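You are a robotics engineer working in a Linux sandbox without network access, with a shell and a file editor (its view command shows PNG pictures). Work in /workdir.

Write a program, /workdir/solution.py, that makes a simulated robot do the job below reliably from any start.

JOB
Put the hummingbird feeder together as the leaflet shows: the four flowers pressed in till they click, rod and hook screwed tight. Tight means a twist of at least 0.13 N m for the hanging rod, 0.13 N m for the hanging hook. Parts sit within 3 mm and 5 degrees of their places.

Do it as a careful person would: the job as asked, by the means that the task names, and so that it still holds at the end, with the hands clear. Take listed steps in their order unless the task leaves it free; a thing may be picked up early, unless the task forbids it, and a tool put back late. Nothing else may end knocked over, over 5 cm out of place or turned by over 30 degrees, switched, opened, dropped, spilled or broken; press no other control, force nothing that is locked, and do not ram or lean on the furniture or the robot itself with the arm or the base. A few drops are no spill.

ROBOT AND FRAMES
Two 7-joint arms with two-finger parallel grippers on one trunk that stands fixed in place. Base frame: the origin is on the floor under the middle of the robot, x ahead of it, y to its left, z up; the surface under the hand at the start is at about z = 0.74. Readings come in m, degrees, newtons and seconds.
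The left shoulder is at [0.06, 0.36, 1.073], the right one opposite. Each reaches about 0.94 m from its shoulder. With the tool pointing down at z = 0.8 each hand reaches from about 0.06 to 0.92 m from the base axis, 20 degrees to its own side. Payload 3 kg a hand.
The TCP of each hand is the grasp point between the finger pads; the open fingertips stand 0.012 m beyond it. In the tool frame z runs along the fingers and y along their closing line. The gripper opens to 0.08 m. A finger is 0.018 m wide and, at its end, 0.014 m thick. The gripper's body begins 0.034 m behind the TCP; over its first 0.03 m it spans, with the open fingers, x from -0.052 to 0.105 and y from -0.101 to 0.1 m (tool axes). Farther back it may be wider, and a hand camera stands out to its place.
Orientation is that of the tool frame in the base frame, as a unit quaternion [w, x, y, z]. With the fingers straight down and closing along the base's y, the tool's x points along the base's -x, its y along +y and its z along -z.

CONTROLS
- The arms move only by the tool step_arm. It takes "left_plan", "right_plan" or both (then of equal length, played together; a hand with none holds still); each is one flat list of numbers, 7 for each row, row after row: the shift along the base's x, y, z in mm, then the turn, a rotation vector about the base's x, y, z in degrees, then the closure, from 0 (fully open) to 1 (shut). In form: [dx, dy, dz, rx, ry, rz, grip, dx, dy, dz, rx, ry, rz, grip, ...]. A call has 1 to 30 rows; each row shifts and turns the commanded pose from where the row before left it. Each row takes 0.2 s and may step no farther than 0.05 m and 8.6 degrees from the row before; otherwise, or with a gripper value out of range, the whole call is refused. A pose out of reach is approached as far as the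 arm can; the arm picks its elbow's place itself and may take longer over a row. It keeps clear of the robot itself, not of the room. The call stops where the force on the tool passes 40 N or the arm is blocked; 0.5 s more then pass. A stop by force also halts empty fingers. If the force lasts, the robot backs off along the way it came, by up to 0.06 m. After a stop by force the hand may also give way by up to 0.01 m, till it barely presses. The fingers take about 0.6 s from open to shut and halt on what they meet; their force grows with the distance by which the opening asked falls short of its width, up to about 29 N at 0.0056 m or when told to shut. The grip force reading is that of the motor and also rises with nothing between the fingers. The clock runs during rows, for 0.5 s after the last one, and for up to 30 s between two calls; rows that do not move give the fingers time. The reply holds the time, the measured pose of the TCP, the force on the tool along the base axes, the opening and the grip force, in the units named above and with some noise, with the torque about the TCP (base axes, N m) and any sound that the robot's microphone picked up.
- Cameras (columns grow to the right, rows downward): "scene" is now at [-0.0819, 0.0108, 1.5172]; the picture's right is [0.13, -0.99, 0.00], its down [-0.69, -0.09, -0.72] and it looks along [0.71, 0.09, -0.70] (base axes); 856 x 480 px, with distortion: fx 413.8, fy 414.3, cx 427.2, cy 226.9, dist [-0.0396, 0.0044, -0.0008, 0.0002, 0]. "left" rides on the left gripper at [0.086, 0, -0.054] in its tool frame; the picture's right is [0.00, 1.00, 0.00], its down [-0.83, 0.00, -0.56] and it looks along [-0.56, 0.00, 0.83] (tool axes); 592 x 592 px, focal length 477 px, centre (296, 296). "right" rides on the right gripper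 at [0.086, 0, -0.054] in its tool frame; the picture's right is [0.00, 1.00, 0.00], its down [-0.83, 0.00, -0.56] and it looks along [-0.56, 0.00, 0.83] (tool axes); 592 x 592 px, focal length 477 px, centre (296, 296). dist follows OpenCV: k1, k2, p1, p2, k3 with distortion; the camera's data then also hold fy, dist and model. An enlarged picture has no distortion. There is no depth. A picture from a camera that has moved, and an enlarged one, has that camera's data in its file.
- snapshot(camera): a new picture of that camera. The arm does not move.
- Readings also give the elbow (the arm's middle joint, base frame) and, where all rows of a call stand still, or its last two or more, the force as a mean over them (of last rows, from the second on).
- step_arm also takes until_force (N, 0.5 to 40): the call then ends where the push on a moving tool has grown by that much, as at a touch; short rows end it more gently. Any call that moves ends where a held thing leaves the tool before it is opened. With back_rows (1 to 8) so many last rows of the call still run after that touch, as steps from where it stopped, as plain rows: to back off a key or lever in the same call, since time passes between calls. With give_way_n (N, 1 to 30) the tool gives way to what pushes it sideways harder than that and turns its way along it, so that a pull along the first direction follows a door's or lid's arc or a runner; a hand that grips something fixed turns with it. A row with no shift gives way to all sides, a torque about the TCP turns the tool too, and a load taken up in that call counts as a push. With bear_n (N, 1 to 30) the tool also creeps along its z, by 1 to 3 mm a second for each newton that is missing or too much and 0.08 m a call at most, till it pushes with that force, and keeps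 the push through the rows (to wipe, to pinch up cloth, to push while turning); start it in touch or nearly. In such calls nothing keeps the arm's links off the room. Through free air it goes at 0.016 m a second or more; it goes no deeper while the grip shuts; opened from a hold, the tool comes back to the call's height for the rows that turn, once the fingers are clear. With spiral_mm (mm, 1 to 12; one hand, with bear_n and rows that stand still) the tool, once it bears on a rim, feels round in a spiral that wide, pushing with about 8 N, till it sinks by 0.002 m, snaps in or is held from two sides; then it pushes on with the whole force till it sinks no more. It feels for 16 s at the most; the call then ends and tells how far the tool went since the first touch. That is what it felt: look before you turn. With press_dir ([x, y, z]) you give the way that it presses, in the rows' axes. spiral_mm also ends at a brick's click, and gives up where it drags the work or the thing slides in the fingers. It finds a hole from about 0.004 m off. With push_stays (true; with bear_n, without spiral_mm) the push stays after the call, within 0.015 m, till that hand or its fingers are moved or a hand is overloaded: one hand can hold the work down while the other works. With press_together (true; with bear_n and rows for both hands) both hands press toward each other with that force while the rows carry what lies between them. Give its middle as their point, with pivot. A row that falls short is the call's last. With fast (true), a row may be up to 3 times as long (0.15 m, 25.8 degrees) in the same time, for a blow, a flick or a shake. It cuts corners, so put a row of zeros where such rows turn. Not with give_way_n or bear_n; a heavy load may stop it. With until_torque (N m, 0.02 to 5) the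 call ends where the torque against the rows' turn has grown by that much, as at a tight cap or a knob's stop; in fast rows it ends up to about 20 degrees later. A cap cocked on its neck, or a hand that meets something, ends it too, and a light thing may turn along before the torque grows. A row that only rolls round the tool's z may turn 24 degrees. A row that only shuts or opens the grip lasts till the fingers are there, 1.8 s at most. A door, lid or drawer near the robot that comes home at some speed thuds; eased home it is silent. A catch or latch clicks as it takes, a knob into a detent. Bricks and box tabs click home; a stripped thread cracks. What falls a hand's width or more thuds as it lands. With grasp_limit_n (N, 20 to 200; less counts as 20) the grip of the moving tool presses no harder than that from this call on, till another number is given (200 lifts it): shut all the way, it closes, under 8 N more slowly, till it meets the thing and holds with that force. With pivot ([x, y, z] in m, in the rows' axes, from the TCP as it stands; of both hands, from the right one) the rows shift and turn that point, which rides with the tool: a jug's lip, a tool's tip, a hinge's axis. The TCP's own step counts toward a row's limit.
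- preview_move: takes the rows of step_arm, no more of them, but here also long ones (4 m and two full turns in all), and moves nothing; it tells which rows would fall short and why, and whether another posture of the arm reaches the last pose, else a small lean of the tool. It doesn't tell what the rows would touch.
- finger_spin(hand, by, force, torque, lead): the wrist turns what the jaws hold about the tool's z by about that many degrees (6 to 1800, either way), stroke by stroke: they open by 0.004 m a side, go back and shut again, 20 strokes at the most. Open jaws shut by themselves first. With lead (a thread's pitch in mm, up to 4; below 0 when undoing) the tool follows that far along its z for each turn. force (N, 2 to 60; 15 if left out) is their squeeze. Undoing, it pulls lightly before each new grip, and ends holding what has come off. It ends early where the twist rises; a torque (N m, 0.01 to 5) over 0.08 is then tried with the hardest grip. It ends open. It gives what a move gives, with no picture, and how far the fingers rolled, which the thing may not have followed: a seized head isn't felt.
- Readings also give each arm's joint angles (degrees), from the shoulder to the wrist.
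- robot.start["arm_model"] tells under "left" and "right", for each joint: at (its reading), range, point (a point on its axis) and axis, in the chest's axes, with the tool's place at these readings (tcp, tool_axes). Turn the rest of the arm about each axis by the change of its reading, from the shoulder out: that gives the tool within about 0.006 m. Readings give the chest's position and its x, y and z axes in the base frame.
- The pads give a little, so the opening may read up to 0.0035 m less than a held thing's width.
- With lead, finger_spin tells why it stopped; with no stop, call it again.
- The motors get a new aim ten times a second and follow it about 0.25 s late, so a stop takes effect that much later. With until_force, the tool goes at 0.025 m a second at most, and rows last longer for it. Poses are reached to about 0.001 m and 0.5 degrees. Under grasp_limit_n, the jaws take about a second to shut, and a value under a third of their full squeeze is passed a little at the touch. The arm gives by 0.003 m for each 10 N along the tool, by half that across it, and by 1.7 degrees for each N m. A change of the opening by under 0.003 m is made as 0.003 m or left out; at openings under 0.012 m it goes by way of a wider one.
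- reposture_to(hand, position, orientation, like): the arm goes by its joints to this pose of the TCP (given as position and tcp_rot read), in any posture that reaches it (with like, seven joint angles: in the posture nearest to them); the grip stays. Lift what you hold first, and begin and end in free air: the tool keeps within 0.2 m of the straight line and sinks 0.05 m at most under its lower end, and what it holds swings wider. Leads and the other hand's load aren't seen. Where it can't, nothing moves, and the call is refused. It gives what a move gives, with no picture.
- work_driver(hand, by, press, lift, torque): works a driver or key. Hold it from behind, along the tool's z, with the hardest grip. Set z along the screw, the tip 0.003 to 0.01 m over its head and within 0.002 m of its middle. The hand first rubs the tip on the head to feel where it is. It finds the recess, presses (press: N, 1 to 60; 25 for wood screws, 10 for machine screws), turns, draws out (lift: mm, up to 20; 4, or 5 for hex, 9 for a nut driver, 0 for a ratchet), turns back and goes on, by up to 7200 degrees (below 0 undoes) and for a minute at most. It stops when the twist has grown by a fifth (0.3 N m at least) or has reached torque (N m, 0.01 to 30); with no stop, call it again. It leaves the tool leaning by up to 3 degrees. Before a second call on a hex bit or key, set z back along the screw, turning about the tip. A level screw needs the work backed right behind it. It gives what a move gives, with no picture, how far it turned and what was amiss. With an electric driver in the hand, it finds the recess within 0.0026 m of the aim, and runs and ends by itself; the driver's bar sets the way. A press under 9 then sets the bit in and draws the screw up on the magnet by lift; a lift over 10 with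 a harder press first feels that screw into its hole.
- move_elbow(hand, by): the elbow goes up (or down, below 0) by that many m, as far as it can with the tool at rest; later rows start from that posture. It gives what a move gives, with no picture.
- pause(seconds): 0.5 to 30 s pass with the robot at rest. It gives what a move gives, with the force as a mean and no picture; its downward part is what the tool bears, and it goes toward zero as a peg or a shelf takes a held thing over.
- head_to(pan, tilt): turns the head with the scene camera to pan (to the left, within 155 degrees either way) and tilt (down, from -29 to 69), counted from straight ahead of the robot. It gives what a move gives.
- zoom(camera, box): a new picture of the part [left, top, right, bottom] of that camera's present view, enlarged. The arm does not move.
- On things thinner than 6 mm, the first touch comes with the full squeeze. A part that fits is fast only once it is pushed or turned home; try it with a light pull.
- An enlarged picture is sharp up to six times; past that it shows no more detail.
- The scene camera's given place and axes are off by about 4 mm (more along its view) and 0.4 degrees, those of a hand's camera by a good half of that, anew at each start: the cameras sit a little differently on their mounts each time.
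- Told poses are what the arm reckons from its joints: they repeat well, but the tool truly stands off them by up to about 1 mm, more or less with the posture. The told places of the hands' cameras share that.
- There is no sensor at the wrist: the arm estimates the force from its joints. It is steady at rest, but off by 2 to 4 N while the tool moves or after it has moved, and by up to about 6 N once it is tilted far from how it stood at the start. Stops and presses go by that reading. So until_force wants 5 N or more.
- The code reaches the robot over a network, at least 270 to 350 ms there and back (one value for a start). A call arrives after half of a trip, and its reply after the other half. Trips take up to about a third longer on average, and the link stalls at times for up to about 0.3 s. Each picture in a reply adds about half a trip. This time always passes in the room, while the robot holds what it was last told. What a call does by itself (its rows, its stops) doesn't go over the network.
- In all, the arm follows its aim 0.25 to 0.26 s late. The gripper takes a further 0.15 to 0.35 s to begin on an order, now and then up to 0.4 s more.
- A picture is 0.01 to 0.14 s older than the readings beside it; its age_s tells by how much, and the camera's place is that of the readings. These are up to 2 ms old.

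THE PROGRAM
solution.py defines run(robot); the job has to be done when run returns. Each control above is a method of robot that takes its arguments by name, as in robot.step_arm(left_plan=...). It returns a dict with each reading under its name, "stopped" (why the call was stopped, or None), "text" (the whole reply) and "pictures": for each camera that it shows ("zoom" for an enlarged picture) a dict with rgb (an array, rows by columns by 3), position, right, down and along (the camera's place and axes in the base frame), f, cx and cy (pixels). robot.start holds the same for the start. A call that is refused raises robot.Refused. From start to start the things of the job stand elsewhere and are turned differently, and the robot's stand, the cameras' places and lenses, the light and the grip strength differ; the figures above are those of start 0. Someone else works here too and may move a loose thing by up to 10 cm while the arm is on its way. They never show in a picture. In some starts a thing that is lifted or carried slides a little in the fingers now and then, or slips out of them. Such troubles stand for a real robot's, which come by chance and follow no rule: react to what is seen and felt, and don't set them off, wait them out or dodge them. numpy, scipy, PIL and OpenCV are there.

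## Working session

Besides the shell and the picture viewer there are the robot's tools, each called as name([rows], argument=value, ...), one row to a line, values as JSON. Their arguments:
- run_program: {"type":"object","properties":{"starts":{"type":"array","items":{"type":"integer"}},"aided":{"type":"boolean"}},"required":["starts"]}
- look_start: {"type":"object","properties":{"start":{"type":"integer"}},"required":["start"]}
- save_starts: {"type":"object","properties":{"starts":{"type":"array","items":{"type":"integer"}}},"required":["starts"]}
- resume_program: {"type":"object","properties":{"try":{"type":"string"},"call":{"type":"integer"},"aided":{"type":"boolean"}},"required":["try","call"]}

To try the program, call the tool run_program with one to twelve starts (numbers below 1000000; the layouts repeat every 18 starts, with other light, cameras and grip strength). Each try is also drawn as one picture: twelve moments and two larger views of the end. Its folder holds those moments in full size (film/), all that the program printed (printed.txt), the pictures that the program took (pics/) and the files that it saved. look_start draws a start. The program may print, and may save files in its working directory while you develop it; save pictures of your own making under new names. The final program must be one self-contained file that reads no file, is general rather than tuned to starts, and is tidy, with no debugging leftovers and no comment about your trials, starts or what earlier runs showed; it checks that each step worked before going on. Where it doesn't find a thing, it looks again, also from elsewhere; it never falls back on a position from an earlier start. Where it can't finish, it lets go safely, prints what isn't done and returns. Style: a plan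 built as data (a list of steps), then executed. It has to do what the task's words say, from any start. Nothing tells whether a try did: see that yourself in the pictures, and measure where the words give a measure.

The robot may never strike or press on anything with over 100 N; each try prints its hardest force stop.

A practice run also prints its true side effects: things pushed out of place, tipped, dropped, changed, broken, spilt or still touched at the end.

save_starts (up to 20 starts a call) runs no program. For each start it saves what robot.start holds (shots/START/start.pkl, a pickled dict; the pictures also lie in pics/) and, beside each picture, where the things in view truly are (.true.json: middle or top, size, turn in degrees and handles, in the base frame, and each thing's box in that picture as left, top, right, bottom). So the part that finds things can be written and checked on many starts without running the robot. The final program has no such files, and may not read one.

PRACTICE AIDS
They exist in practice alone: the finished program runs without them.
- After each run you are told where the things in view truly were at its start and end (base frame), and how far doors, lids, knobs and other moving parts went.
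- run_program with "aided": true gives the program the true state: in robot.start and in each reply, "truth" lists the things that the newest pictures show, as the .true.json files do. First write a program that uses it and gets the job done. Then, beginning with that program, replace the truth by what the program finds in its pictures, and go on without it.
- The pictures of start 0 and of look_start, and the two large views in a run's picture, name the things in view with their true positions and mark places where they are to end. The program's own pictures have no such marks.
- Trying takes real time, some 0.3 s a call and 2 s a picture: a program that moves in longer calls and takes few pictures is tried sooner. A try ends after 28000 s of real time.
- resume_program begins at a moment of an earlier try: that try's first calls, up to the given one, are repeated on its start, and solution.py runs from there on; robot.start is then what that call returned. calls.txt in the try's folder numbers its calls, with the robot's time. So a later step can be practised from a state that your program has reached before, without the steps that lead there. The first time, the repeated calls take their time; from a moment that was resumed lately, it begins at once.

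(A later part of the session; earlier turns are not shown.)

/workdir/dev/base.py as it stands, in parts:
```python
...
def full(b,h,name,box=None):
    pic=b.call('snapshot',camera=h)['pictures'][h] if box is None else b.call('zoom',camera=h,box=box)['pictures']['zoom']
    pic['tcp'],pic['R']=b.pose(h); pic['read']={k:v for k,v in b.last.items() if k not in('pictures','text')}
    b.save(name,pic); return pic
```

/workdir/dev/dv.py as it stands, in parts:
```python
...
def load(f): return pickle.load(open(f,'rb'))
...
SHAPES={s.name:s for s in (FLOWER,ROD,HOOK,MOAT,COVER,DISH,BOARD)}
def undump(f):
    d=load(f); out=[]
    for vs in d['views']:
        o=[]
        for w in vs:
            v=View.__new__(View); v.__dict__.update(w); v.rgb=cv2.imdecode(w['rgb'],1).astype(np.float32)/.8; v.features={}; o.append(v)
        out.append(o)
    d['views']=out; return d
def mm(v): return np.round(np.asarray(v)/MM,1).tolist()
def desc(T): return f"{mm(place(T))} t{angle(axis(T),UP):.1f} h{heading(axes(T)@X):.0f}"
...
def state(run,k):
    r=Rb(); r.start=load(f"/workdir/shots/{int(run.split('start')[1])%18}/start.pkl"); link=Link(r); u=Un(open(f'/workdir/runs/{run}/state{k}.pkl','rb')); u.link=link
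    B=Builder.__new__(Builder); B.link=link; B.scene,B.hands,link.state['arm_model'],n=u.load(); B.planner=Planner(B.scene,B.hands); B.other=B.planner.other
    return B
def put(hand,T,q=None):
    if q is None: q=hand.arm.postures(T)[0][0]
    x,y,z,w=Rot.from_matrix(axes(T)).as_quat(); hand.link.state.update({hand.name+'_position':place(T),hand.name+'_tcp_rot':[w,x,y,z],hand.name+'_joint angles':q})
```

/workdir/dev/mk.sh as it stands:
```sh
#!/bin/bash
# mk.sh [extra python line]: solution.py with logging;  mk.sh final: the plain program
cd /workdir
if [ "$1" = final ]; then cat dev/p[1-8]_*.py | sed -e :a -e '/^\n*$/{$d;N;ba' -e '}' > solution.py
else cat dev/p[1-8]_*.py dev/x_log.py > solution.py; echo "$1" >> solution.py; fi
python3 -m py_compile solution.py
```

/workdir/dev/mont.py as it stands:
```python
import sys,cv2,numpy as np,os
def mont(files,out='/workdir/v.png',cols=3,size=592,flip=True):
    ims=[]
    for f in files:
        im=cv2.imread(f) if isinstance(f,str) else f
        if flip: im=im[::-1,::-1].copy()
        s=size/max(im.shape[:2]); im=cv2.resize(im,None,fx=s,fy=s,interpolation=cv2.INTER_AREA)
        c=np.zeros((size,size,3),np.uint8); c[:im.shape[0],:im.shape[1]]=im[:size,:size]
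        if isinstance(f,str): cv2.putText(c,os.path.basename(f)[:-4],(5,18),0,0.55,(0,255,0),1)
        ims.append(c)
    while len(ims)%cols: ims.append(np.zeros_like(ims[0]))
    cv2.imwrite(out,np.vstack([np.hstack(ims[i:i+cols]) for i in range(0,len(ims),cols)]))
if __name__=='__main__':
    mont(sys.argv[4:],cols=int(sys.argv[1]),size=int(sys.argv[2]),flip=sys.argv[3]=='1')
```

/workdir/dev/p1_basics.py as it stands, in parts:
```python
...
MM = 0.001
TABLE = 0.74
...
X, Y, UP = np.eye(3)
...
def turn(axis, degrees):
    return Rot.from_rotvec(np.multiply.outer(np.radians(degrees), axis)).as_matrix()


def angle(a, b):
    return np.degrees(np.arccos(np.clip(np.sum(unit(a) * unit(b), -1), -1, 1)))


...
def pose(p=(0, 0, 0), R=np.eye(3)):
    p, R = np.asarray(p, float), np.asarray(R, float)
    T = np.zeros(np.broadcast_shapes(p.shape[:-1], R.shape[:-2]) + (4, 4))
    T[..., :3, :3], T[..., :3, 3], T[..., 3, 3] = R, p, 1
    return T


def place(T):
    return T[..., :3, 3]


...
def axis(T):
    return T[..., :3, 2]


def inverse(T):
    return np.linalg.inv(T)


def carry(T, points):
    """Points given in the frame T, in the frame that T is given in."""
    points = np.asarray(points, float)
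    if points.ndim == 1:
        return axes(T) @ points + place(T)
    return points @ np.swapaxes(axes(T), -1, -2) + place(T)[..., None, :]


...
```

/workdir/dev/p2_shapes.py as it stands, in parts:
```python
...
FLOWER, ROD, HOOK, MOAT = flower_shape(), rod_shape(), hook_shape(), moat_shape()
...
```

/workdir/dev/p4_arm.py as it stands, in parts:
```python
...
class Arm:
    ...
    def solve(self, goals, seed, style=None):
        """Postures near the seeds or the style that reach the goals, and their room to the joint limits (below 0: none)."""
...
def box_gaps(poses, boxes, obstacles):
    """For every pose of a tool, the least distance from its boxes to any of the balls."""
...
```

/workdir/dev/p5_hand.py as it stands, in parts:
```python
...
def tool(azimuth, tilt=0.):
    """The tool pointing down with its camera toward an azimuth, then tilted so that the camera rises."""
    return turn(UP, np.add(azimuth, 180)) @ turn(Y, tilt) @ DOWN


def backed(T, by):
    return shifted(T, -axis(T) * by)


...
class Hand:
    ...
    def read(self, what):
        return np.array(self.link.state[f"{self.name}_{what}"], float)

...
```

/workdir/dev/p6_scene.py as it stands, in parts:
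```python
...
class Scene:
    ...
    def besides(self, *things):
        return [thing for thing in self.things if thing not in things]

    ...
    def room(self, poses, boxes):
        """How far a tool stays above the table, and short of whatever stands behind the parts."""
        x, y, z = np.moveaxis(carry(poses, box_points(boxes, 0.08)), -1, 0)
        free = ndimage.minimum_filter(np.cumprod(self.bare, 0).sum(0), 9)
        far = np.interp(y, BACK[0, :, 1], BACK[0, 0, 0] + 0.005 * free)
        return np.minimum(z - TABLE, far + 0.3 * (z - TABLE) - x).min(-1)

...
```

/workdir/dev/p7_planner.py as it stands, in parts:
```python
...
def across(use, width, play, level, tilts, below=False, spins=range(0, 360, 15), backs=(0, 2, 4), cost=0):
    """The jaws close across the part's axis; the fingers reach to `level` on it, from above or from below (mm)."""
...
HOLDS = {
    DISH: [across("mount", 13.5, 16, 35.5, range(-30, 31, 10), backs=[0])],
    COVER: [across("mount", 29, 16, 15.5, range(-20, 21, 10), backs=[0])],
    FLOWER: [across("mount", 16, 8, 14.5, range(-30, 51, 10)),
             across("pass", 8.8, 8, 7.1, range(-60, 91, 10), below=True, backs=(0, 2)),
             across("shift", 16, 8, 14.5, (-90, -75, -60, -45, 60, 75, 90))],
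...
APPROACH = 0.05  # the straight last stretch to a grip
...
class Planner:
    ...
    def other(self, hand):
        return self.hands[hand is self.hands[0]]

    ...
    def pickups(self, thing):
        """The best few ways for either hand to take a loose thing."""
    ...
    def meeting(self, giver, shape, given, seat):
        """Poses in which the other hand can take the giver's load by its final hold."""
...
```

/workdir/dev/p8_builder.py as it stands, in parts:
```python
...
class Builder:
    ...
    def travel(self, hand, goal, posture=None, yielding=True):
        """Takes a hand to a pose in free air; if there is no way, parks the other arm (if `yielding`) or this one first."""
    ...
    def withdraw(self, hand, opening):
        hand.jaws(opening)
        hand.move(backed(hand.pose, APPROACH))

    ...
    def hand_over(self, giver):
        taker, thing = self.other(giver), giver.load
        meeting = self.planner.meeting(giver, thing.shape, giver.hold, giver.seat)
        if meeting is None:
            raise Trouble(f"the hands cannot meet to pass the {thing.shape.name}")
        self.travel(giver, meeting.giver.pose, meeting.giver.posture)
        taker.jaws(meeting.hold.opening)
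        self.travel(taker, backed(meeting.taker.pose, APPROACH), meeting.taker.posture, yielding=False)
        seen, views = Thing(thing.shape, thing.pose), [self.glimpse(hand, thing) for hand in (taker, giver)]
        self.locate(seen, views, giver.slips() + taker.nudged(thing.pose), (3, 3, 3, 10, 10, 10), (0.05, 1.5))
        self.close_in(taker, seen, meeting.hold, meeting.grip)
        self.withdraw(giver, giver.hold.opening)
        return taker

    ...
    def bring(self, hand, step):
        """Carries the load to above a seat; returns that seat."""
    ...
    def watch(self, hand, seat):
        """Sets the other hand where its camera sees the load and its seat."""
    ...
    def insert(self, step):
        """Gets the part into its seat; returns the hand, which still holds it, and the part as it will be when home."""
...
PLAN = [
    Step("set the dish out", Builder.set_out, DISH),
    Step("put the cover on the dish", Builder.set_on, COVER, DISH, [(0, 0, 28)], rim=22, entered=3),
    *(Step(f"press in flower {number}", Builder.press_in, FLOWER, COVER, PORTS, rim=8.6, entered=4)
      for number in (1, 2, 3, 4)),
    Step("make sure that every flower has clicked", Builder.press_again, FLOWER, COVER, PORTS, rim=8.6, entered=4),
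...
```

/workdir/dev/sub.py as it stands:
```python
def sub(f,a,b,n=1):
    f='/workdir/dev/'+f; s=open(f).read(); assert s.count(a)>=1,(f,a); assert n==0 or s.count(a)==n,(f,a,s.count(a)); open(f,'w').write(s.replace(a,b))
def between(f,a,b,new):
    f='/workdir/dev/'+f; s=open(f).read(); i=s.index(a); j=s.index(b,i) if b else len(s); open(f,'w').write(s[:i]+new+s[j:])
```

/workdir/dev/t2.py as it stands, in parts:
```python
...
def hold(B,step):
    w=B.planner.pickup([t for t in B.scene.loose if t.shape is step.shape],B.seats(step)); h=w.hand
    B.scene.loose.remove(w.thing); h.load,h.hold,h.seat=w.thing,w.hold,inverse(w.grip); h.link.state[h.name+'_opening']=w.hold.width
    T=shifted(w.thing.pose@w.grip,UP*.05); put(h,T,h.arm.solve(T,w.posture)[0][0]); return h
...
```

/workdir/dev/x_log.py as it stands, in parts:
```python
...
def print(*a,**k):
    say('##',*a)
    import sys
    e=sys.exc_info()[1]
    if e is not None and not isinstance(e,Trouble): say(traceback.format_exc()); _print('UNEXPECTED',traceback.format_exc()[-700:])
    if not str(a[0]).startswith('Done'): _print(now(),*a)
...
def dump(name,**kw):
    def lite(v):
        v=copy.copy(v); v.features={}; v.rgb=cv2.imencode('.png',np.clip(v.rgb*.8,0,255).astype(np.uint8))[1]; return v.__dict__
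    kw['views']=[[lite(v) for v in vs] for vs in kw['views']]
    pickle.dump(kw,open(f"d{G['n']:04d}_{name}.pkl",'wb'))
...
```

View /workdir/runs/050_start76/film.png

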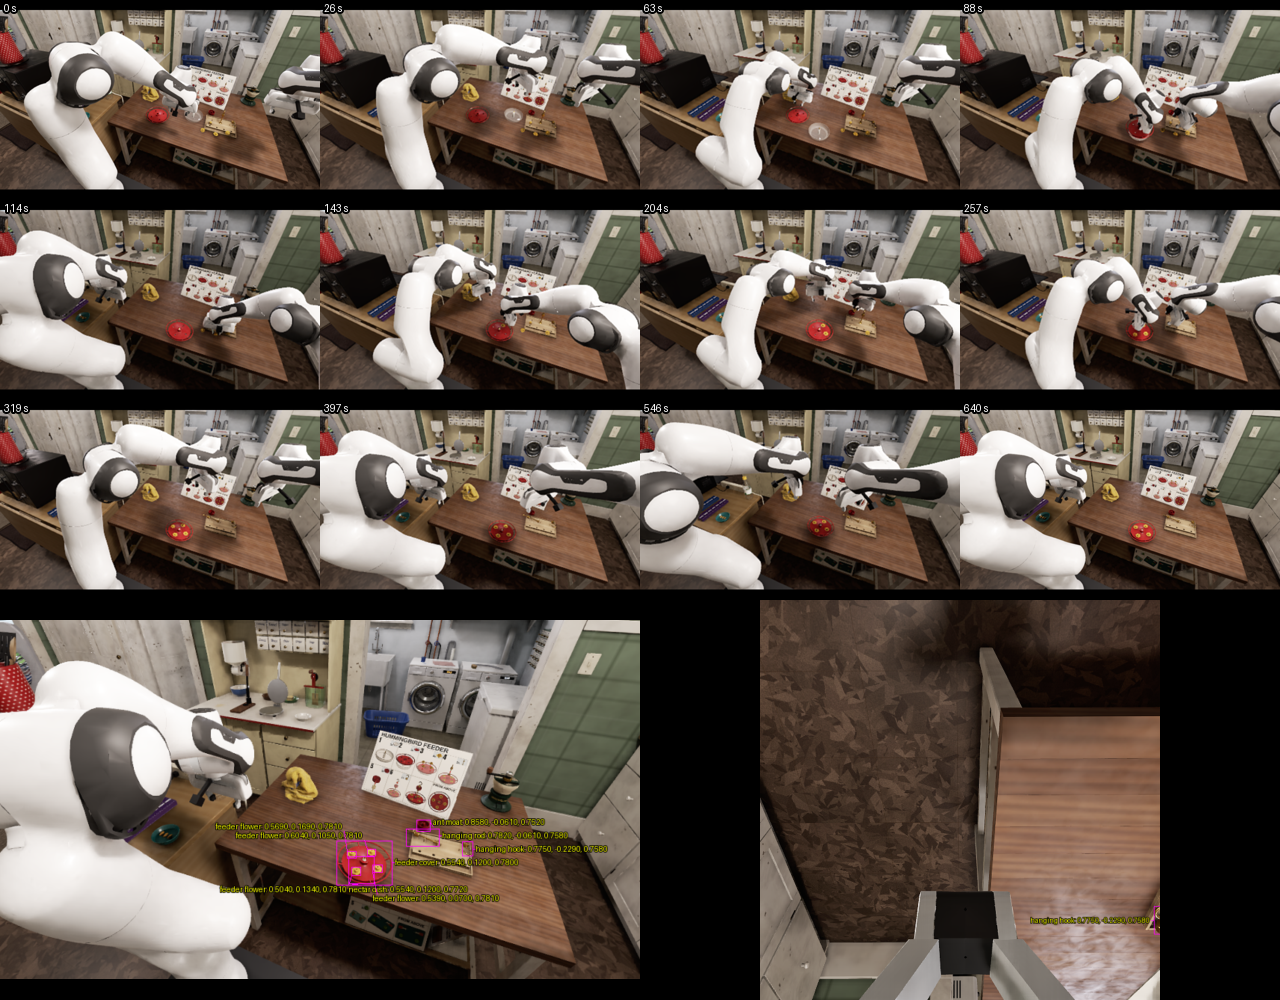

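```bash
cd /workdir; ls runs/050_start76/*.jpg | tail -5; cat dev/dv.py | head -80; ls runs/050_start76/pics | tail -8
```

```text
runs/050_start76/v0147_sight_flower.jpg
runs/050_start76/v0154_compare_flower.jpg
runs/050_start76/v0166_sight_rod.jpg
runs/050_start76/v0172_sight_rod.jpg
runs/050_start76/v0440_sight_rod.jpg
import sys,pickle,glob,os
sys.path.insert(0,'/workdir/dev')
for f in sorted(glob.glob('/workdir/dev/p[1-8]_*.py')): exec(compile(open(f).read(),f,'exec'))
from mont import mont
np.set_printoptions(precision=4,suppress=True,linewidth=160)
def load(f): return pickle.load(open(f,'rb'))
def draw(view,items,crop=None):
    im=(255*(np.clip(view.rgb[:,:,::-1],0,255)/255.)**0.8).astype(np.uint8).copy()
    for shape,T in items:
        for pts,n,ft in edges(shape,T,view):
            for u in view.project(pts): cv2.circle(im,tuple(np.round(u*16).astype(int)),12,(255,255,0),-1,cv2.LINE_AA,4)
    return im
def V(d,b=1.): return View(d['pic'],d['camera'],d['screens'],b)
def bal(d):
    im=cv2.blur(d['pic']['rgb'][:400].astype(np.float32),(5,5))+1; return TABLE_HUE/np.median((im/im[...,1:2]).reshape(-1,3),0)
def survey_data(s): return load(glob.glob(f'/workdir/runs/02[345]_start{s}/survey.pkl')[0])
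def scatter(sets,xr,yr,size=560,step=.2,xs=None):
    im=np.full((size,size,3),255,np.uint8); f=lambda x,y:(((np.asarray(x)-xr[0])/(xr[1]-xr[0])*size).astype(int),(size-(np.asarray(y)-yr[0])/(yr[1]-yr[0])*size).astype(int))
    for x in np.arange(xr[0],xr[1],xs or step): u=int(f(x,0)[0]); cv2.line(im,(u,0),(u,size),(220,220,220)); cv2.putText(im,f'{x:.1f}',(u,size-4),0,.35,(0,0,0))
    for y in np.arange(yr[0],yr[1],step): v=int(f(0,y)[1]); cv2.line(im,(0,v),(size,v),(220,220,220)); cv2.putText(im,f'{y:.1f}',(0,v),0,.35,(0,0,0))
    for x,y,c in sets:
        u,v=f(x,y); k=(u>=0)&(u<size)&(v>=0)&(v<size); im[v[k],u[k]]=c
    return im
SHAPES={s.name:s for s in (FLOWER,ROD,HOOK,MOAT,COVER,DISH,BOARD)}
def undump(f):
    d=load(f); out=[]
    for vs in d['views']:
        o=[]
        for w in vs:
            v=View.__new__(View); v.__dict__.update(w); v.rgb=cv2.imdecode(w['rgb'],1).astype(np.float32)/.8; v.features={}; o.append(v)
        out.append(o)
    d['views']=out; return d
def mm(v): return np.round(np.asarray(v)/MM,1).tolist()
def desc(T): return f"{mm(place(T))} t{angle(axis(T),UP):.1f} h{heading(axes(T)@X):.0f}"
class Rb: pass
class Un(pickle.Unpickler):
    def persistent_load(s,p): return SHAPES[p[1]] if p[0]=='shape' else HOLDS[SHAPES[p[1]]][p[2]] if p[0]=='hold' else s.link if p[0]=='link' else globals()[p[1]]
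def state(run,k):
    r=Rb(); r.start=load(f"/workdir/shots/{int(run.split('start')[1])%18}/start.pkl"); link=Link(r); u=Un(open(f'/workdir/runs/{run}/state{k}.pkl','rb')); u.link=link
    B=Builder.__new__(Builder); B.link=link; B.scene,B.hands,link.state['arm_model'],n=u.load(); B.planner=Planner(B.scene,B.hands); B.other=B.planner.other
    return B
def put(hand,T,q=None):
    if q is None: q=hand.arm.postures(T)[0][0]
    x,y,z,w=Rot.from_matrix(axes(T)).as_quat(); hand.link.state.update({hand.name+'_position':place(T),hand.name+'_tcp_rot':[w,x,y,z],hand.name+'_joint angles':q})
483_zoom.json
483_zoom.png
484_zoom.json
484_zoom.png
485_zoom.json
485_zoom.png
488_zoom.json
488_zoom.png
```

View /workdir/runs/050_start76/v0440_sight_rod.jpg

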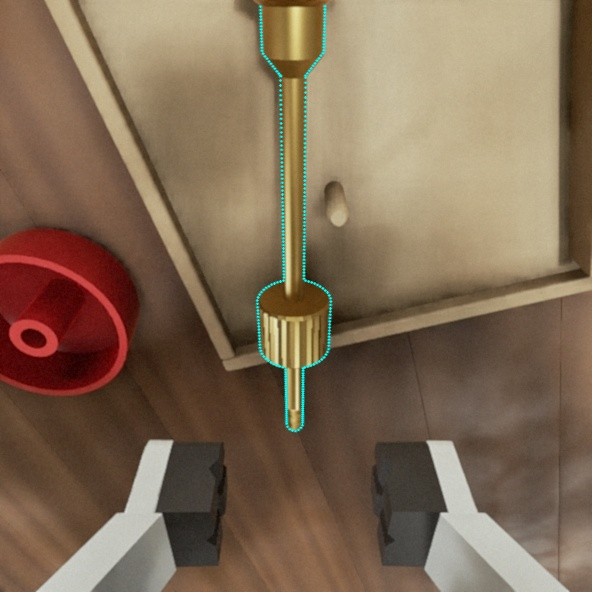

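```bash
cd /workdir; grep -h "slipped" runs/0[345]*_start*/printed.txt | sed 's/.*: the \([a-z]*\) slipped.*/\1/' | sort | uniq -c; grep -l "rod slipped" runs/*/printed.txt; for f in $(grep -l "rod slipped" runs/*/printed.txt); do grep -A60 "rod slipped" $(dirname $f)/log.txt | grep "add rod\|pickup\|take rod\|##" | head -8 | cut -c1-150; echo; done; cat > /tmp/rodgrip.py <<'E'
from dv import *
B=state('050_start76',7); sc=B.scene
rod=[t for t in sc.loose if t.shape is ROD][0]
d=undump('/workdir/runs/050_start76/d0440_sight.pkl'); rod.pose=d['pose']
print(desc(rod.pose), mm(carry(inverse(sc.board.pose),place(rod.pose))), mm(carry(inverse(sc.board.pose),carry(rod.pose,UP*.129))))
obstacles=sc.obstacles(rod.middle,but=rod)
for hold in HOLDS[ROD]:
    poses=rod.pose@hold.grips; slant=angle(axis(poses),-UP); ok=slant<78
    if ok.any(): print(hold.use,hold.width,ok.sum(),'best gap',mm(box_gaps(poses[ok],hold.boxes,obstacles).max()),'room',mm(sc.room(poses[ok],hold.boxes).max()))
print([(w.hand.name,w.use,round(w.cost,1)) for w in B.planner.pickups(rod)])
E
cd dev; OMP_NUM_THREADS=1 python3 /tmp/rodgrip.py 2>&1 | tail; true
```

```text
      1 [  35   45.3] the hook slipped out of the right hand
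      1 [  36   45.5] the hook slipped out of the right hand
      1 [  36   46.6] the hook slipped out of the right hand
      1 [  39   56.3] the hook slipped out of the right hand
      1 [  40   52.1] the hook slipped out of the right hand
      1 [  70   90.4] the hook slipped out of the right hand
      1 [  80  109.5] the hook slipped out of the left hand
      1 [  86  116.9] the hook slipped out of the right hand
      1 [  92  121.8] the hook slipped out of the right hand
      3 cover
     11 dish
      6 flower
      9 hook
      7 rod
runs/042_start43/printed.txt
runs/044_start44/printed.txt
runs/044_start45/printed.txt
runs/045_start59/printed.txt
runs/045_start64/printed.txt
runs/050_start76/printed.txt
[ 248  424.3] ## screw the rod on: the rod slipped out of the right hand
[ 268  444.9]  add rod -> [766.9, -86.8, 748.0] t0.1 h-3
[ 272  444.9]  pickup  -> right mount hold0 cost 1.4 [766.9, -86.8, 748.0] t0.1 h-3
[ 279  467.5]  take rod -> 19.8
[ 308  526.9]  take rod -> 19.5
[ 316  540.7]  take rod -> 19.5
[ 324  554.2]  take rod -> 19.5
[ 332  568.7]  take rod -> 19.5

[ 231  403.2] ## screw the rod on: the rod slipped out of the right hand
[ 246  421.7]  add rod -> [769.9, -84.9, 748.0] t0.1 h-4
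[ 248  421.7]  pickup  -> right mount hold0 cost 1.4 [769.9, -84.9, 748.0] t0.1 h-4
[ 254  440.2]  take rod -> 19.7
[ 282  499.4]  take rod -> 19.7
[ 290  513.6]  take rod -> 19.7
[ 298  526.7]  take rod -> 19.7
[ 306  541.1]  take rod -> 19.7

[ 288  483.9] ## screw the rod on: the rod slipped out of the right hand
[ 306  504.8]  add rod -> [768.8, -134.7, 748.1] t0.3 h0
[ 310  504.8]  pickup  -> right mount hold0 cost 1.4 [768.8, -134.7, 748.1] t0.3 h0
[ 317  527.0]  take rod -> 20.1
[ 345  579.5]  take rod -> 19.8
[ 353  593.5]  take rod -> 19.8
[ 361  606.1]  take rod -> 19.8
[ 369  620.2]  take rod -> 19.8

[ 226  371.2] ## screw the rod on: the rod slipped out of the right hand
[ 246  393.0]  add rod -> [767.1, -84.9, 748.0] t0.1 h131
[ 250  393.0]  pickup  -> right mount hold0 cost 1.4 [767.1, -84.9, 748.0] t0.1 h131
[ 256  413.2]  take rod -> 20.0
[ 284  471.5]  take rod -> 20.0
[ 292  484.9]  take rod -> 20.0
[ 300  497.1]  take rod -> 20.0
[ 308  511.0]  take rod -> 20.0

[ 180  314.2] ## screw the rod on: the rod slipped out of the right hand
[ 201  336.6]  add rod -> [766.4, -86.9, 748.0] t0.2 h2
[ 205  336.6]  pickup  -> right mount hold0 cost 1.4 [766.4, -86.9, 748.0] t0.2 h2
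[ 212  358.3]  take rod -> 19.7
[ 240  410.3]  take rod -> 20.1
[ 248  424.3]  take rod -> 20.1
[ 256  437.3]  take rod -> 19.7
[ 264  450.9]  take rod -> 19.7

[ 174  291.6] ## screw the rod on: the rod slipped out of the right hand
[ 196  313.1]  add rod -> [763.8, -122.5, 759.0] t90.4 h167
[ 198  313.1]  pickup  -> None
[ 198  313.1] ## screw the rod on: no rod is in sight and within reach
[ 229  355.8]  add rod -> [763.7, -121.5, 758.8] t90.1 h164
[ 239  367.7]  pickup  -> None
[ 239  367.7] ## screw the rod on: no rod is in sight and within reach
[ 260  399.2]  add rod -> [762.9, -122.6, 761.0] t90.5 h167

Traceback (most recent call last):
  File "/tmp/rodgrip.py", line 1, in <module>
    from dv import *
ModuleNotFoundError: No module named 'dv'
```

```bash
cd /workdir/dev; export OMP_NUM_THREADS=1 OPENBLAS_NUM_THREADS=1 PYTHONPATH=/workdir/dev; python3 /tmp/rodgrip.py 2>&1 | tail; cat > /tmp/rodstat.py <<'E'
from dv import *
import sys,time
rng=np.random.default_rng(int(sys.argv[1])); res=Counter(); t0=time.time(); bad=[]
runs=[f'050_start{s}' for s in range(72,84)]
def lie(sc,rod):
    others=sc.obstacles(None,but=rod); fine=np.vstack([t.cloud for t in sc.besides(rod)])
    from scipy.spatial import cKDTree
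    tree=cKDTree(fine)
    for _ in range(500):
        foot=p0+np.r_[rng.normal(0,.02,2),0]; az=rng.uniform(0,360); R=turn(UP,az)@turn(Y,90)
        pts=carry(pose(foot,R),ROD.sparse)
        # rest the foot and the knurl on what is under them
        def ground(level):
            c=carry(pose(foot,R),UP*level*MM); l=carry(inverse(sc.board.pose),c)
            if abs(l[0])>.118 or abs(l[1])>.088: return TABLE
            if abs(l[0])>.098 or abs(l[1])>.068: return TABLE+.014
            if abs(l[0])<.105 and -.058<l[1]<-.018: return TABLE+.021
            return TABLE+.008
        a,b=ground(1)+.011,ground(85)+.0105
        for extra in (0,.003,.006):
            T=pose([*foot[:2],a],turn(UP,az)@turn(Y,90-np.degrees(np.arcsin((b+extra-a)/.084))))
            c=carry(T,ROD.cloud); c=c[c[:,2]>c[:,2].min()+.002]
            axisline=carry(T,np.outer(np.arange(0,129,2),UP)*MM); rad=np.interp(np.arange(0,129,2),[0,3,6,15,19,75,76,94,95],[10.5,10.5,6,6,2.5,2.5,10,10,2.5])*MM
            if np.all(tree.query(axisline)[0]>rad-.0004): return T
for n in range(int(sys.argv[2])):
    run=runs[n%12]; B=state(run,7); sc=B.scene
    rod=[t for t in sc.loose if t.shape is ROD][0]; p0=place(rod.pose).copy()
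    rod.pose=lie(sc,rod)
    ways=B.planner.pickups(rod); w=min(ways,key=lambda w:w.cost,default=None)
    key=None if w is None else (w.use,HOLDS[ROD].index(w.hold)); res[key]+=1
    if w is None: bad.append((run,rod.pose))
print(res,time.time()-t0); pickle.dump(bad,open(f'/tmp/rodbad{sys.argv[1]}.pkl','wb'))
E
python3 /tmp/rodstat.py 1 60 & python3 /tmp/rodstat.py 2 60; wait
```

```text
Traceback (most recent call last):
  File "/tmp/rodgrip.py", line 1, in <module>
    from dv import *
  File "/workdir/dev/dv.py", line 3, in <module>
    for f in sorted(glob.glob('/workdir/dev/p[1-8]_*.py')): exec(compile(open(f).read(),f,'exec'))
                                                            ~~~~^^^^^^^^^^^^^^^^^^^^^^^^^^^^^^^^^^
  File "/workdir/dev/p1_basics.py", line 12, in <module>
    import cv2
ModuleNotFoundError: No module named 'cv2'Traceback (most recent call last):
  File "/tmp/rodstat.py", line 1, in <module>
    from dv import *
  File "/workdir/dev/dv.py", line 3, in <module>
    for f in sorted(glob.glob('/workdir/dev/p[1-8]_*.py')): exec(compile(open(f).read(),f,'exec'))
                                                            ~~~~^^^^^^^^^^^^^^^^^^^^^^^^^^^^^^^^^^
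  File "/workdir/dev/p1_basics.py", line 12, in <module>
    import cv2
ModuleNotFoundError: No module named 'cv2'
Traceback (most recent call last):
  File "/tmp/rodstat.py", line 1, in <module>
    from dv import *
  File "/workdir/dev/dv.py", line 3, in <module>
    for f in sorted(glob.glob('/workdir/dev/p[1-8]_*.py')): exec(compile(open(f).read(),f,'exec'))
                                                            ~~~~^^^^^^^^^^^^^^^^^^^^^^^^^^^^^^^^^^
  File "/workdir/dev/p1_basics.py", line 12, in <module>
    import cv2
ModuleNotFoundError: No module named 'cv2'
```

```bash
cd /workdir/dev; export OMP_NUM_THREADS=1 OPENBLAS_NUM_THREADS=1; sed -i '1i import sys; sys.path.insert(0,"/workdir/dev")' /tmp/rodgrip.py /tmp/rodstat.py; python3 /tmp/rodgrip.py 2>&1 | tail; python3 /tmp/rodstat.py 1 60 & python3 /tmp/rodstat.py 2 60; wait
```

```text
[763.4, -121.7, 759.9] t90.7 h-60 [-13.0, 28.8, 19.9] [-136.9, 64.8, 18.2]
pass 0.0054 129 best gap 0.0 room 14.9
shift 0.0207 41 best gap 0.0 room -4.7
shift 0.0207 66 best gap 0.3 room 14.3
[]
Counter({('pass', 1): 43, None: 9, ('shift', 3): 7, ('shift', 2): 1}) 13.575083494186401
Counter({('pass', 1): 39, None: 12, ('shift', 3): 9}) 14.235317468643188
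```

```bash
cd /workdir; export OMP_NUM_THREADS=1 OPENBLAS_NUM_THREADS=1; python3 - <<'E'
exec(open('dev/sub.py').read())
between('p7_planner.py','    ROD: [across(','    MOAT: [','''    ROD: [across("mount", 20.7, 10, 86, [0], backs=[0]),
          *(across("pass", 5.4, 10, level, (-90, -80, -70, -60), cost=abs(level - 42) / 10) for level in range(21, 57, 7)),
          *(across("shift", 5.4, 8, level, (-90, 90)) for level in (21, 30, 39, 48, 56, 97, 107)),
          across("shift", 20.7, 10, 80, (-30, -20, -10, 10, 20, 30, 40), backs=[0]),
          across("shift", 20.7, 10, 76, (-90, 90))],
''')
E
cd dev; sed -i "s/^rod=\[t for t in sc.loose if t.shape is ROD\]/rod=[t for t in sc.loose if t.shape is ROD]/" /tmp/rodgrip.py; python3 /tmp/rodgrip.py 2>&1 | tail -20; python3 /tmp/rodstat.py 1 100 & python3 /tmp/rodstat.py 2 100; wait
```

```text
[763.4, -121.7, 759.9] t90.7 h-60 [-13.0, 28.8, 19.9] [-136.9, 64.8, 18.2]
pass 0.0054 129 best gap 6.6 room 15.1
pass 0.0054 129 best gap 0.0 room 15.0
pass 0.0054 129 best gap 0.0 room 14.9
pass 0.0054 129 best gap 0.0 room 14.8
pass 0.0054 129 best gap 1.5 room 14.8
pass 0.0054 129 best gap 5.0 room 14.7
shift 0.0054 66 best gap 6.6 room 15.1
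shift 0.0054 66 best gap 0.0 room 15.0
shift 0.0054 66 best gap 0.0 room 14.9
shift 0.0054 66 best gap 0.0 room 14.8
shift 0.0054 66 best gap 5.9 room 14.7
shift 0.0054 66 best gap 0.5 room 14.2
shift 0.0054 66 best gap 5.4 room 14.0
shift 0.0207 41 best gap 0.0 room -4.7
shift 0.0207 66 best gap 0.3 room 14.3
[('left', 'pass', np.float64(10.8)), ('right', 'pass', np.float64(6.4)), ('right', 'pass', np.float64(7.6)), ('left', 'pass', np.float64(10.5)), ('right', 'pass', np.float64(6.0)), ('left', 'shift', np.float64(14.0)), ('right', 'shift', np.float64(10.3)), ('right', 'shift', np.float64(13.5)), ('left', 'shift', np.float64(14.2)), ('right', 'shift', np.float64(10.6)), ('right', 'shift', np.float64(16.9)), ('left', 'shift', np.float64(11.1)), ('left', 'shift', np.float64(13.4)), ('right', 'shift', np.float64(11.1)), ('right', 'shift', np.float64(13.8))]
Counter({('pass', 4): 52, ('pass', 3): 11, None: 10, ('pass', 6): 8, ('pass', 5): 6, ('pass', 2): 5, ('shift', 12): 4, ('pass', 1): 2, ('shift', 15): 1, ('shift', 13): 1}) 127.41374063491821
Counter({('pass', 4): 49, ('pass', 3): 12, ('pass', 6): 11, ('pass', 5): 8, None: 7, ('pass', 2): 5, ('shift', 13): 3, ('pass', 1): 2, ('shift', 12): 1, ('shift', 15): 1, ('shift', 7): 1}) 130.5049500465393
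```

```bash
cd /workdir/dev; export OMP_NUM_THREADS=1 OPENBLAS_NUM_THREADS=1; cat > /tmp/rodbad.py <<'E'
import sys; sys.path.insert(0,"/workdir/dev")
from dv import *
ims=[]
for run,T in load('/tmp/rodbad1.pkl')+load('/tmp/rodbad2.pkl'):
    B=state(run,7); sc=B.scene; rod=[t for t in sc.loose if t.shape is ROD][0]; rod.pose=T
    obstacles=sc.obstacles(rod.middle,but=rod); best=[]
    for hold in HOLDS[ROD]:
        poses=rod.pose@hold.grips; ok=angle(axis(poses),-UP)<78
        if ok.any():
            g=box_gaps(poses[ok],hold.boxes,obstacles); r=sc.room(poses[ok],hold.boxes); best.append((np.minimum(g,r).max(),g.max(),r.max()))
    print(run,mm(np.max(best,0)),len(B.planner.pickups(rod)))
    im=np.full((240,240,3),255,np.uint8); c=place(sc.board.pose)
    for t in sc.things:
        p=t.cloud; p=p[np.argsort(p[:,2])]; uv=np.int32(120+(c[:2]-p[:,:2])[:,::-1]*600); k=np.all((uv>=0)&(uv<240),1)
        col=np.outer(np.clip(1-(p[:,2]-TABLE)/.03,0,1),[220,220,220]) if t is not rod else np.tile([0,0,255],(len(p),1))
        im[uv[k,1],uv[k,0]]=col[k]
    ims.append(im)
ims+= [ims[0]*0]*(-len(ims)%6)
cv2.imwrite('/tmp/rodbad.png',np.vstack([np.hstack(ims[i:i+6]) for i in range(0,len(ims),6)]))
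E
python3 /tmp/rodbad.py
```

```text
050_start74 [10.2, 22.5, 12.5] 0
050_start79 [11.6, 27.8, 13.8] 0
050_start80 [0.0, 0.0, 14.8] 0
050_start83 [7.8, 22.6, 12.5] 0
050_start73 [0.4, 26.5, 14.3] 0
050_start74 [8.3, 45.6, 11.1] 0
050_start75 [2.3, 36.8, 12.5] 0
050_start78 [8.9, 62.7, 11.1] 0
050_start73 [0.3, 0.3, 20.8] 0
050_start73 [8.9, 53.5, 12.5] 0
050_start72 [3.4, 25.4, 11.1] 0
050_start74 [10.4, 18.5, 14.3] 0
050_start73 [7.5, 59.0, 11.1] 0
050_start80 [8.9, 40.4, 12.5] 0
050_start78 [10.2, 61.9, 12.5] 0
050_start73 [6.8, 91.9, 6.8] 0
050_start80 [8.3, 56.5, 14.3] 0
```

View /tmp/rodbad.png

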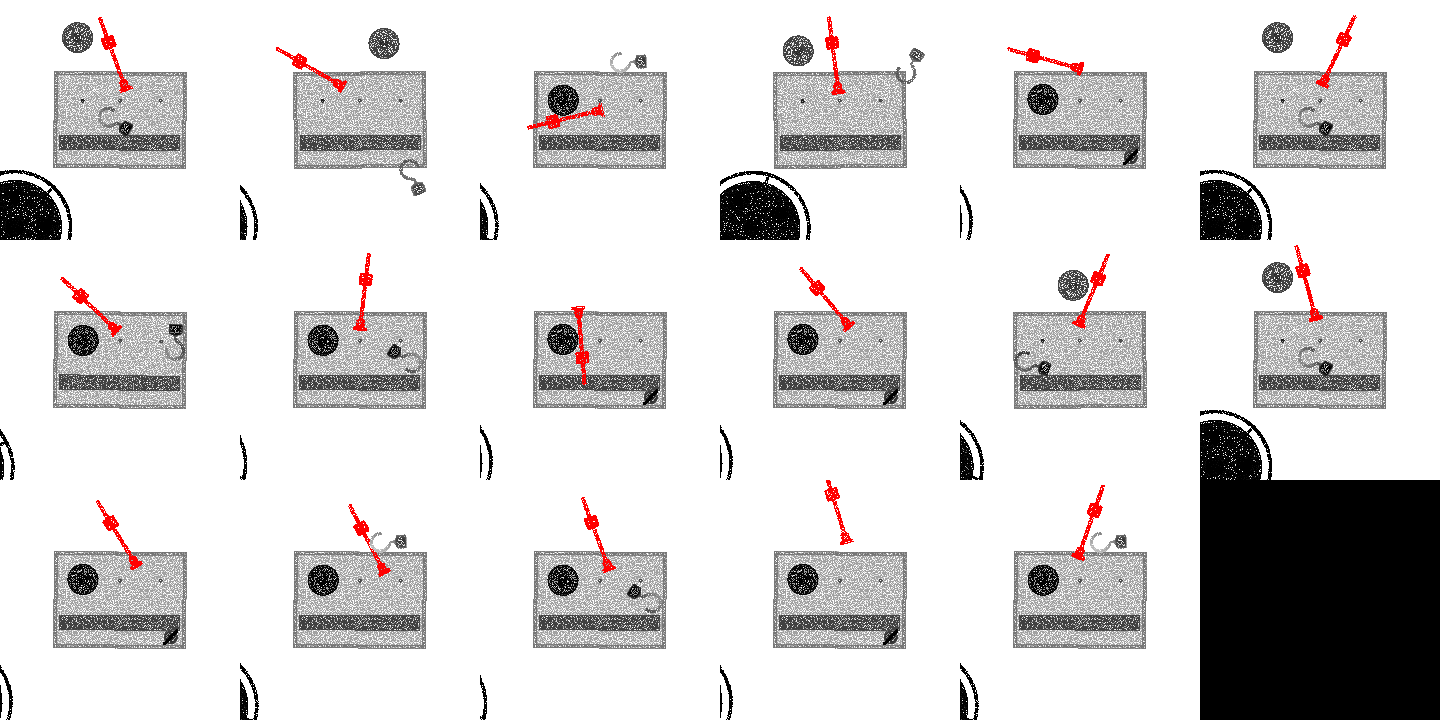

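```bash
cd /workdir; export OMP_NUM_THREADS=1 OPENBLAS_NUM_THREADS=1; python3 - <<'E'
exec(open('dev/sub.py').read())
between('p7_planner.py','    ROD: [across(','    MOAT: [','''    ROD: [across("mount", 20.7, 10, 86, [0], backs=[0]),
          *(across("pass", 5.4, 10, level, (-90, -75, -60), cost=abs(level - 42) / 10) for level in range(21, 57, 7)),
          *(across("pass", 5.4, 10, level, (-60, -45, 45, 60, 75, 90), below=True, cost=1) for level in (39, 48, 57, 66)),
          *(across("shift", 5.4, 8, level, (-90, 90)) for level in (56, 97, 107)),
          across("shift", 20.7, 10, 80, (-30, -20, -10, 10, 20, 30, 40), backs=[0]),
          across("shift", 20.7, 10, 76, (-90, 90))],
''')
E
cd dev; sed -i 's/ways=B.planner.pickups(rod); w=min(ways,key=lambda w:w.cost,default=None)/w=B.planner.pickup([rod],B.seats(PLAN[7]))/' /tmp/rodstat.py;  python3 /tmp/rodstat.py 1 60 & python3 /tmp/rodstat.py 2 60; wait
```

```text
Counter({('pass', 4): 24, ('pass', 5): 10, ('pass', 7): 8, ('pass', 3): 6, ('pass', 8): 3, ('pass', 6): 2, ('pass', 10): 2, ('pass', 9): 1, ('pass', 2): 1, ('shift', 13): 1, ('shift', 12): 1, None: 1}) 141.9519031047821
Counter({('pass', 4): 24, ('pass', 5): 13, ('pass', 7): 4, ('pass', 3): 4, ('pass', 10): 4, None: 2, ('pass', 6): 2, ('pass', 8): 2, ('shift', 12): 1, ('shift', 13): 1, ('pass', 2): 1, ('pass', 9): 1, ('shift', 15): 1}) 152.64487624168396
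```

```bash
cd /workdir; dev/mk.sh "LIMIT=2500; RESUME=('/workdir/runs/050_start76',7); STOP=7"
```

```text
(no output)
```

resume_program(try="050_start76", call=198)

```text
start 76: the program ran to its end; ended at 761 s after 276 calls; force stops 0; side effects: none; picture: runs/051_start76/film.png
truly, at the start (base frame, m): nectar dish middle [0.76, 0.075, 0.772], turned 5.0 degrees; feeder cover middle [0.664, 0.35, 0.752], turned -50.0 degrees; ant moat middle [0.858, -0.061, 0.752], turned -67.0 degrees; feeder flower middle [0.642, -0.017, 0.751], turned 129.0 degrees; feeder flower middle [0.727, -0.061, 0.759], turned -154.0 degrees; feeder flower middle [0.637, -0.108, 0.751], turned 112.0 degrees; feeder flower middle [0.672, -0.186, 0.759], turned -118.0 degrees; hanging rod middle [0.767, -0.135, 0.812], turned -90.0 degrees; hanging hook middle [0.776, -0.23, 0.759], turned -78.0 degrees; feeder parts board middle [0.735, -0.135, 0.753], turned -90.0 degrees
truly, at the end (base frame, m): feeder cover middle [0.554, 0.143, 0.78], turned -103.0 degrees; ant moat middle [0.858, -0.061, 0.752], turned -67.0 degrees; feeder flower middle [0.542, 0.092, 0.781], turned -90.0 degrees; feeder flower middle [0.503, 0.154, 0.781], turned -178.0 degrees; feeder flower middle [0.604, 0.131, 0.781], turned 47.0 degrees; feeder flower middle [0.565, 0.194, 0.781], turned 152.0 degrees; hanging rod middle [0.615, -0.062, 0.754], turned 68.0 degrees; hanging hook middle [0.775, -0.229, 0.758], turned -78.0 degrees; feeder parts board middle [0.735, -0.135, 0.753], turned -90.0 degrees
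[ 165  326.9] screw the rod on: the rod is not where it should be
[ 208  387.6] screw the rod on: there is no free way for the left arm
[ 254  461.5] screw the rod on: there is no free way for the right arm
[ 295  532.1] screw the rod on: there is no free way for the right arm
[ 342  604.5] screw the rod on: there is no free way for the right arm
[ 383  671.6] screw the rod on: there is no free way for the right arm
[ 429  745.6] screw the rod on: there is no free way for the right arm
```

```bash
cd /workdir; sed -n '1,/ 300 /p' runs/051_start76/log.txt | grep -v "overlook\|find_feeder\|add board\|add moat\|add hook" | cut -c1-190 | head -80
```

```text
[ 162  320.5] ===== 7 screw the rod on
[ 162  320.5]  pickup  -> right mount hold0 cost 1.4 [766.1, -134.7, 748.0] t0.1 h1
[ 164  326.9]  travel right -> [765.9, -134.3, 896.3] t0 az1 q[12, 46, 8, 76, -7, 58, -160]
[ 165  326.9]  sight right rod v1s5 0.03 moved(tool) [-1.6, -5.1, -0.4] 1.8deg [762.4, -129.1, 748.4] t1.8 h1
[ 165  326.9] ## screw the rod on: the rod is not where it should be
[ 165  326.9] recover 
[ 167  330.2] survey 
[ 169  334.2]   travel left -> [472.1, 292.4, 1114.7] t0 az130 q[8, -25, 2, 137, 0, 67, -41]
[ 171  340.6]   travel right -> [471.8, -13.3, 1114.7] t0 az-130 q[31, -3, 9, 116, 1, 67, -10]
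[ 184  352.7]   travel right -> [601.9, -253.9, 1114.8] t0 az-130 q[16, -1, -5, 113, 0, 68, -39]
[ 185  355.0]   travel left -> [602.1, 52.6, 1114.8] t0 az130 q[23, 12, 7, 97, -2, 72, -19]
[ 193  355.0]  add rod -> [763.6, -122.2, 759.1] t90.5 h175
[ 195  355.0]   meeting right rod -> cost 1.3
[ 195  355.0]  pickup  -> right pass hold7 cost 6.9 [763.6, -122.2, 759.1] t90.5 h175
[ 197  367.1]  travel right -> [774.3, -93.6, 816.6] t3 az-107 q[18, 60, 3, 63, -2, 60, -53]
[ 198  367.1]  sight right rod v1s5 0.94 moved(tool) [-0.1, 0.7, 0.3] 0.1deg [763.0, -121.9, 759.0] t90.6 h177
[ 202  374.2]  take rod -> 5.2
[ 204  376.8]  sight right rod v1s1 0.89 moved(tool) [0.2, 0.1, 2.8] 3.5deg [763.5, -121.9, 809.7] t94.3 h-110
[ 204  376.8]  hand_over right
[ 204  376.8]   meeting right rod -> cost 1.3
[ 206  383.3]   travel right -> [634.2, -32.9, 930.8] t83 az-94 q[-7, 38, 24, 108, 85, 67, -142]
[ 208  387.6] ## screw the rod on: there is no free way for the left arm
[ 208  387.6] recover 
[ 209  389.2]  put_down right
[ 212  396.9]   travel right -> [542.7, -12.5, 778.6] t6 az-67 q[25, 37, 10, 112, -4, 36, -77]
[ 213  399.1]     ~ step_arm right {'until_force': 6} stopped in row 7 (right hand): force F [-0.4, -0.2, -0.1] at [542.6, -12.7, 770.1]
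[ 215  402.3] survey 
[ 217  406.7]   travel right -> [471.5, -13.1, 1115.3] t0 az-130 q[32, -3, 8, 116, 1, 67, -10]
[ 219  410.8]   travel left -> [471.8, 293.4, 1115.0] t0 az130 q[7, -25, 2, 137, 1, 68, -42]
[ 225  410.8]  add rod -> [549.8, -40.5, 750.2] t70.7 h118
[ 228  418.4]   travel right -> [491.8, -74.0, 1115.0] t0 az-130 q[28, -7, 5, 120, 1, 67, -17]
[ 229  419.6]   travel left -> [491.6, 233.6, 1115.4] t0 az130 q[12, -19, 4, 132, 2, 67, -35]
[ 236  426.2]   travel right -> [645.4, -417.2, 1115.1] t0 az-100 q[-3, 5, -3, 105, 0, 70, -86]
[ 237  428.5]   travel left -> [506.2, -120.1, 1114.9] t0 az150 q[38, 18, 11, 88, -4, 74, 19]
[ 241  428.5]   meeting right rod -> None
[ 241  428.5]   meeting left rod -> cost 1.4
[ 241  428.5]  pickup  -> left pass hold4 cost 5.2 [549.8, -40.5, 750.2] t70.7 h118
[ 243  440.2]  travel left -> [513.1, -21.7, 811.4] t34 az-65 q[49, 36, -2, 109, -42, 53, -172]
[ 244  440.2]  sight left rod v1s5 0.89 moved(tool) [0.5, 0.1, 1.0] 0.1deg [550.3, -40.5, 749.4] t70.8 h119
[ 248  447.5]  take rod -> 4.8
[ 250  450.1]  sight left rod v1s1 0.95 moved(tool) [0.3, 0.1, 0.9] 1.1deg [550.6, -40.8, 799.0] t71.6 h115
[ 250  450.1]  hand_over left
[ 250  450.1]   meeting left rod -> cost 1.4
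[ 252  457.7]   travel left -> [656.8, -51.6, 940.7] t72 az132 q[2, 51, 26, 80, 55, 72, -87]
[ 254  461.5] ## screw the rod on: there is no free way for the right arm
[ 254  461.5] recover 
[ 255  463.2]  put_down left
[ 257  468.5]   travel left -> [511.1, -20.9, 790.4] t34 az-25 q[39, 46, 8, 91, -26, 74, -150]
[ 260  475.0] survey 
[ 262  480.4]   travel left -> [471.2, 296.6, 1114.8] t0 az130 q[7, -25, 1, 138, 1, 67, -42]
[ 264  484.6]   travel right -> [470.4, -9.7, 1114.8] t0 az-130 q[28, -3, 13, 116, 1, 68, -10]
[ 272  484.6]  add rod -> [556.3, -33.0, 750.8] t89.8 h69
[ 275  495.9]   travel right -> [645.3, -417.1, 1115.3] t0 az-100 q[3, 5, -9, 105, 1, 69, -86]
[ 276  498.5]   travel left -> [506.8, -120.1, 1115.0] t0 az150 q[38, 18, 11, 88, -4, 74, 19]
[ 282  498.5]   meeting left rod -> cost 1.4
[ 282  498.5]  pickup  -> left pass hold4 cost 6.3 [556.3, -33.0, 750.8] t89.8 h69
[ 284  511.2]  travel left -> [506.6, -21.0, 808.6] t7 az-21 q[32, 32, 9, 116, -20, 37, -144]
[ 285  511.2]  sight left rod v1s5 0.90 moved(tool) [1.2, 1.0, 0.5] 0.5deg [557.1, -34.2, 750.7] t90.3 h69
[ 289  518.4]  take rod -> 4.8
[ 291  521.0]  sight left rod v1s1 0.93 moved(tool) [-0.2, 0.1, 0.9] 0.5deg [556.8, -33.4, 800.0] t90.7 h68
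[ 291  521.0]  hand_over left
[ 291  521.0]   meeting left rod -> cost 1.3
[ 293  527.9]   travel left -> [638.9, -27.7, 951.8] t82 az131 q[0, 34, 25, 109, 101, 55, -141]
[ 295  532.1] ## screw the rod on: there is no free way for the right arm
[ 295  532.1] recover 
[ 296  533.7]  put_down left
[ 297  537.4]   travel left -> [545.7, -89.8, 778.9] t9 az79 q[34, 47, 10, 92, -3, 49, -58]
[ 300  543.8] survey 
```

```bash
cd /workdir; export OMP_NUM_THREADS=1 OPENBLAS_NUM_THREADS=1; python3 - <<'E'
exec(open('dev/sub.py').read())
sub('p8_builder.py','''        self.travel(taker, backed(meeting.taker.pose, APPROACH), meeting.taker.posture, yielding=False)
''','''        overhang = max(thing.shape.height - place(meeting.grip)[2], 0)
        self.travel(taker, backed(meeting.taker.pose, APPROACH + overhang), meeting.taker.posture, yielding=False)
''')
E
cat > /tmp/meet.py <<'E'
import sys; sys.path.insert(0,"/workdir/dev")
from dv import *
rng=np.random.default_rng(int(sys.argv[1])); res=Counter()
class Sim:
    """moves at once"""
def fake(B):
    for h in B.hands:
        def move(T,h=h,**o):
            q,room=h.arm.solve(T,h.joints); put(h,T,q[0]); 
            if h.load: h.load.pose=h.pose@h.seat
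            return {'stopped':None}
        def repose(T,q,h=h):
            put(h,T,q)
            if h.load: h.load.pose=h.pose@h.seat
        def jaws(o,h=h): h.load=None; h.link.state[h.name+'_opening']=o
        h.move,h.repose,h.jaws=move,repose,jaws
STEP={FLOWER:2,ROD:7,MOAT:8,HOOK:9}
for shape in [SHAPES[n] for n in sys.argv[3:]]:
  for k,hold in enumerate(HOLDS[shape]):
    if hold.use!='pass': continue
    for n in range(int(sys.argv[2])):
        B=state(f'050_start{rng.choice([72,73,74,75,77,78,79,80])}',STEP[shape]); fake(B); sc=B.scene
        thing=[t for t in sc.loose if t.shape is shape][0]; sc.loose.remove(thing)
        giver=B.hands[n%2]; taker=B.other(giver); grip=hold.grips[rng.integers(len(hold.grips))]
        put(giver,pose([.68,-.1,.85],tool(-giver.side*60-90*giver.side))); put(taker,pose([.55,taker.side*.4,1.1],tool(taker.side*130)))
        giver.link.state[giver.name+'_opening']=hold.width; giver.load,giver.hold,giver.seat=thing,hold,inverse(grip); thing.pose=giver.pose@giver.seat
        m=B.planner.meeting(giver,shape,hold,giver.seat); stage='nomeet'
        if m:
            try:
                stage='giver'; B.travel(giver,m.giver.pose,m.giver.posture); taker.jaws(m.hold.opening)
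                stage='taker'; over=max(shape.height-place(m.grip)[2],0); B.travel(taker,backed(m.taker.pose,APPROACH+over),m.taker.posture,yielding=False)
                taker.move(m.taker.pose); taker.link.state[taker.name+'_opening']=m.hold.width; taker.load,taker.hold,taker.seat=thing,m.hold,inverse(m.grip)
                B.withdraw(giver,hold.opening)
                stage='bring'; seat=B.bring(taker,PLAN[STEP[shape]]); stage='watch'; B.watch(taker,seat); stage='ok'
            except Trouble as e: pass
        res[shape.name,k,stage]+=1
for k,v in sorted(res.items()): print(k,v)
E
cd dev; python3 /tmp/meet.py 1 8 rod > /tmp/m1.txt 2>&1 & python3 /tmp/meet.py 2 16 flower moat hook > /tmp/m2.txt 2>&1; wait; cat /tmp/m1.txt /tmp/m2.txt | tr '\n' ';'
```

```text
('rod', 1, 'ok') 8;('rod', 2, 'ok') 8;('rod', 3, 'ok') 8;('rod', 4, 'nomeet') 3;('rod', 4, 'ok') 5;('rod', 5, 'nomeet') 2;('rod', 5, 'ok') 6;('rod', 6, 'nomeet') 3;('rod', 6, 'ok') 5;('rod', 7, 'ok') 8;('rod', 8, 'ok') 8;('rod', 9, 'ok') 8;('rod', 10, 'ok') 8;('flower', 1, 'ok') 16;('hook', 1, 'ok') 16;('hook', 2, 'ok') 16;('hook', 3, 'ok') 16;('moat', 1, 'nomeet') 4;('moat', 1, 'ok') 11;('moat', 1, 'taker') 1;
```

```bash
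cd /workdir; dev/mk.sh "LIMIT=2500; RESUME=('/workdir/runs/050_start76',7); STOP=7"
```

```text
(no output)
```

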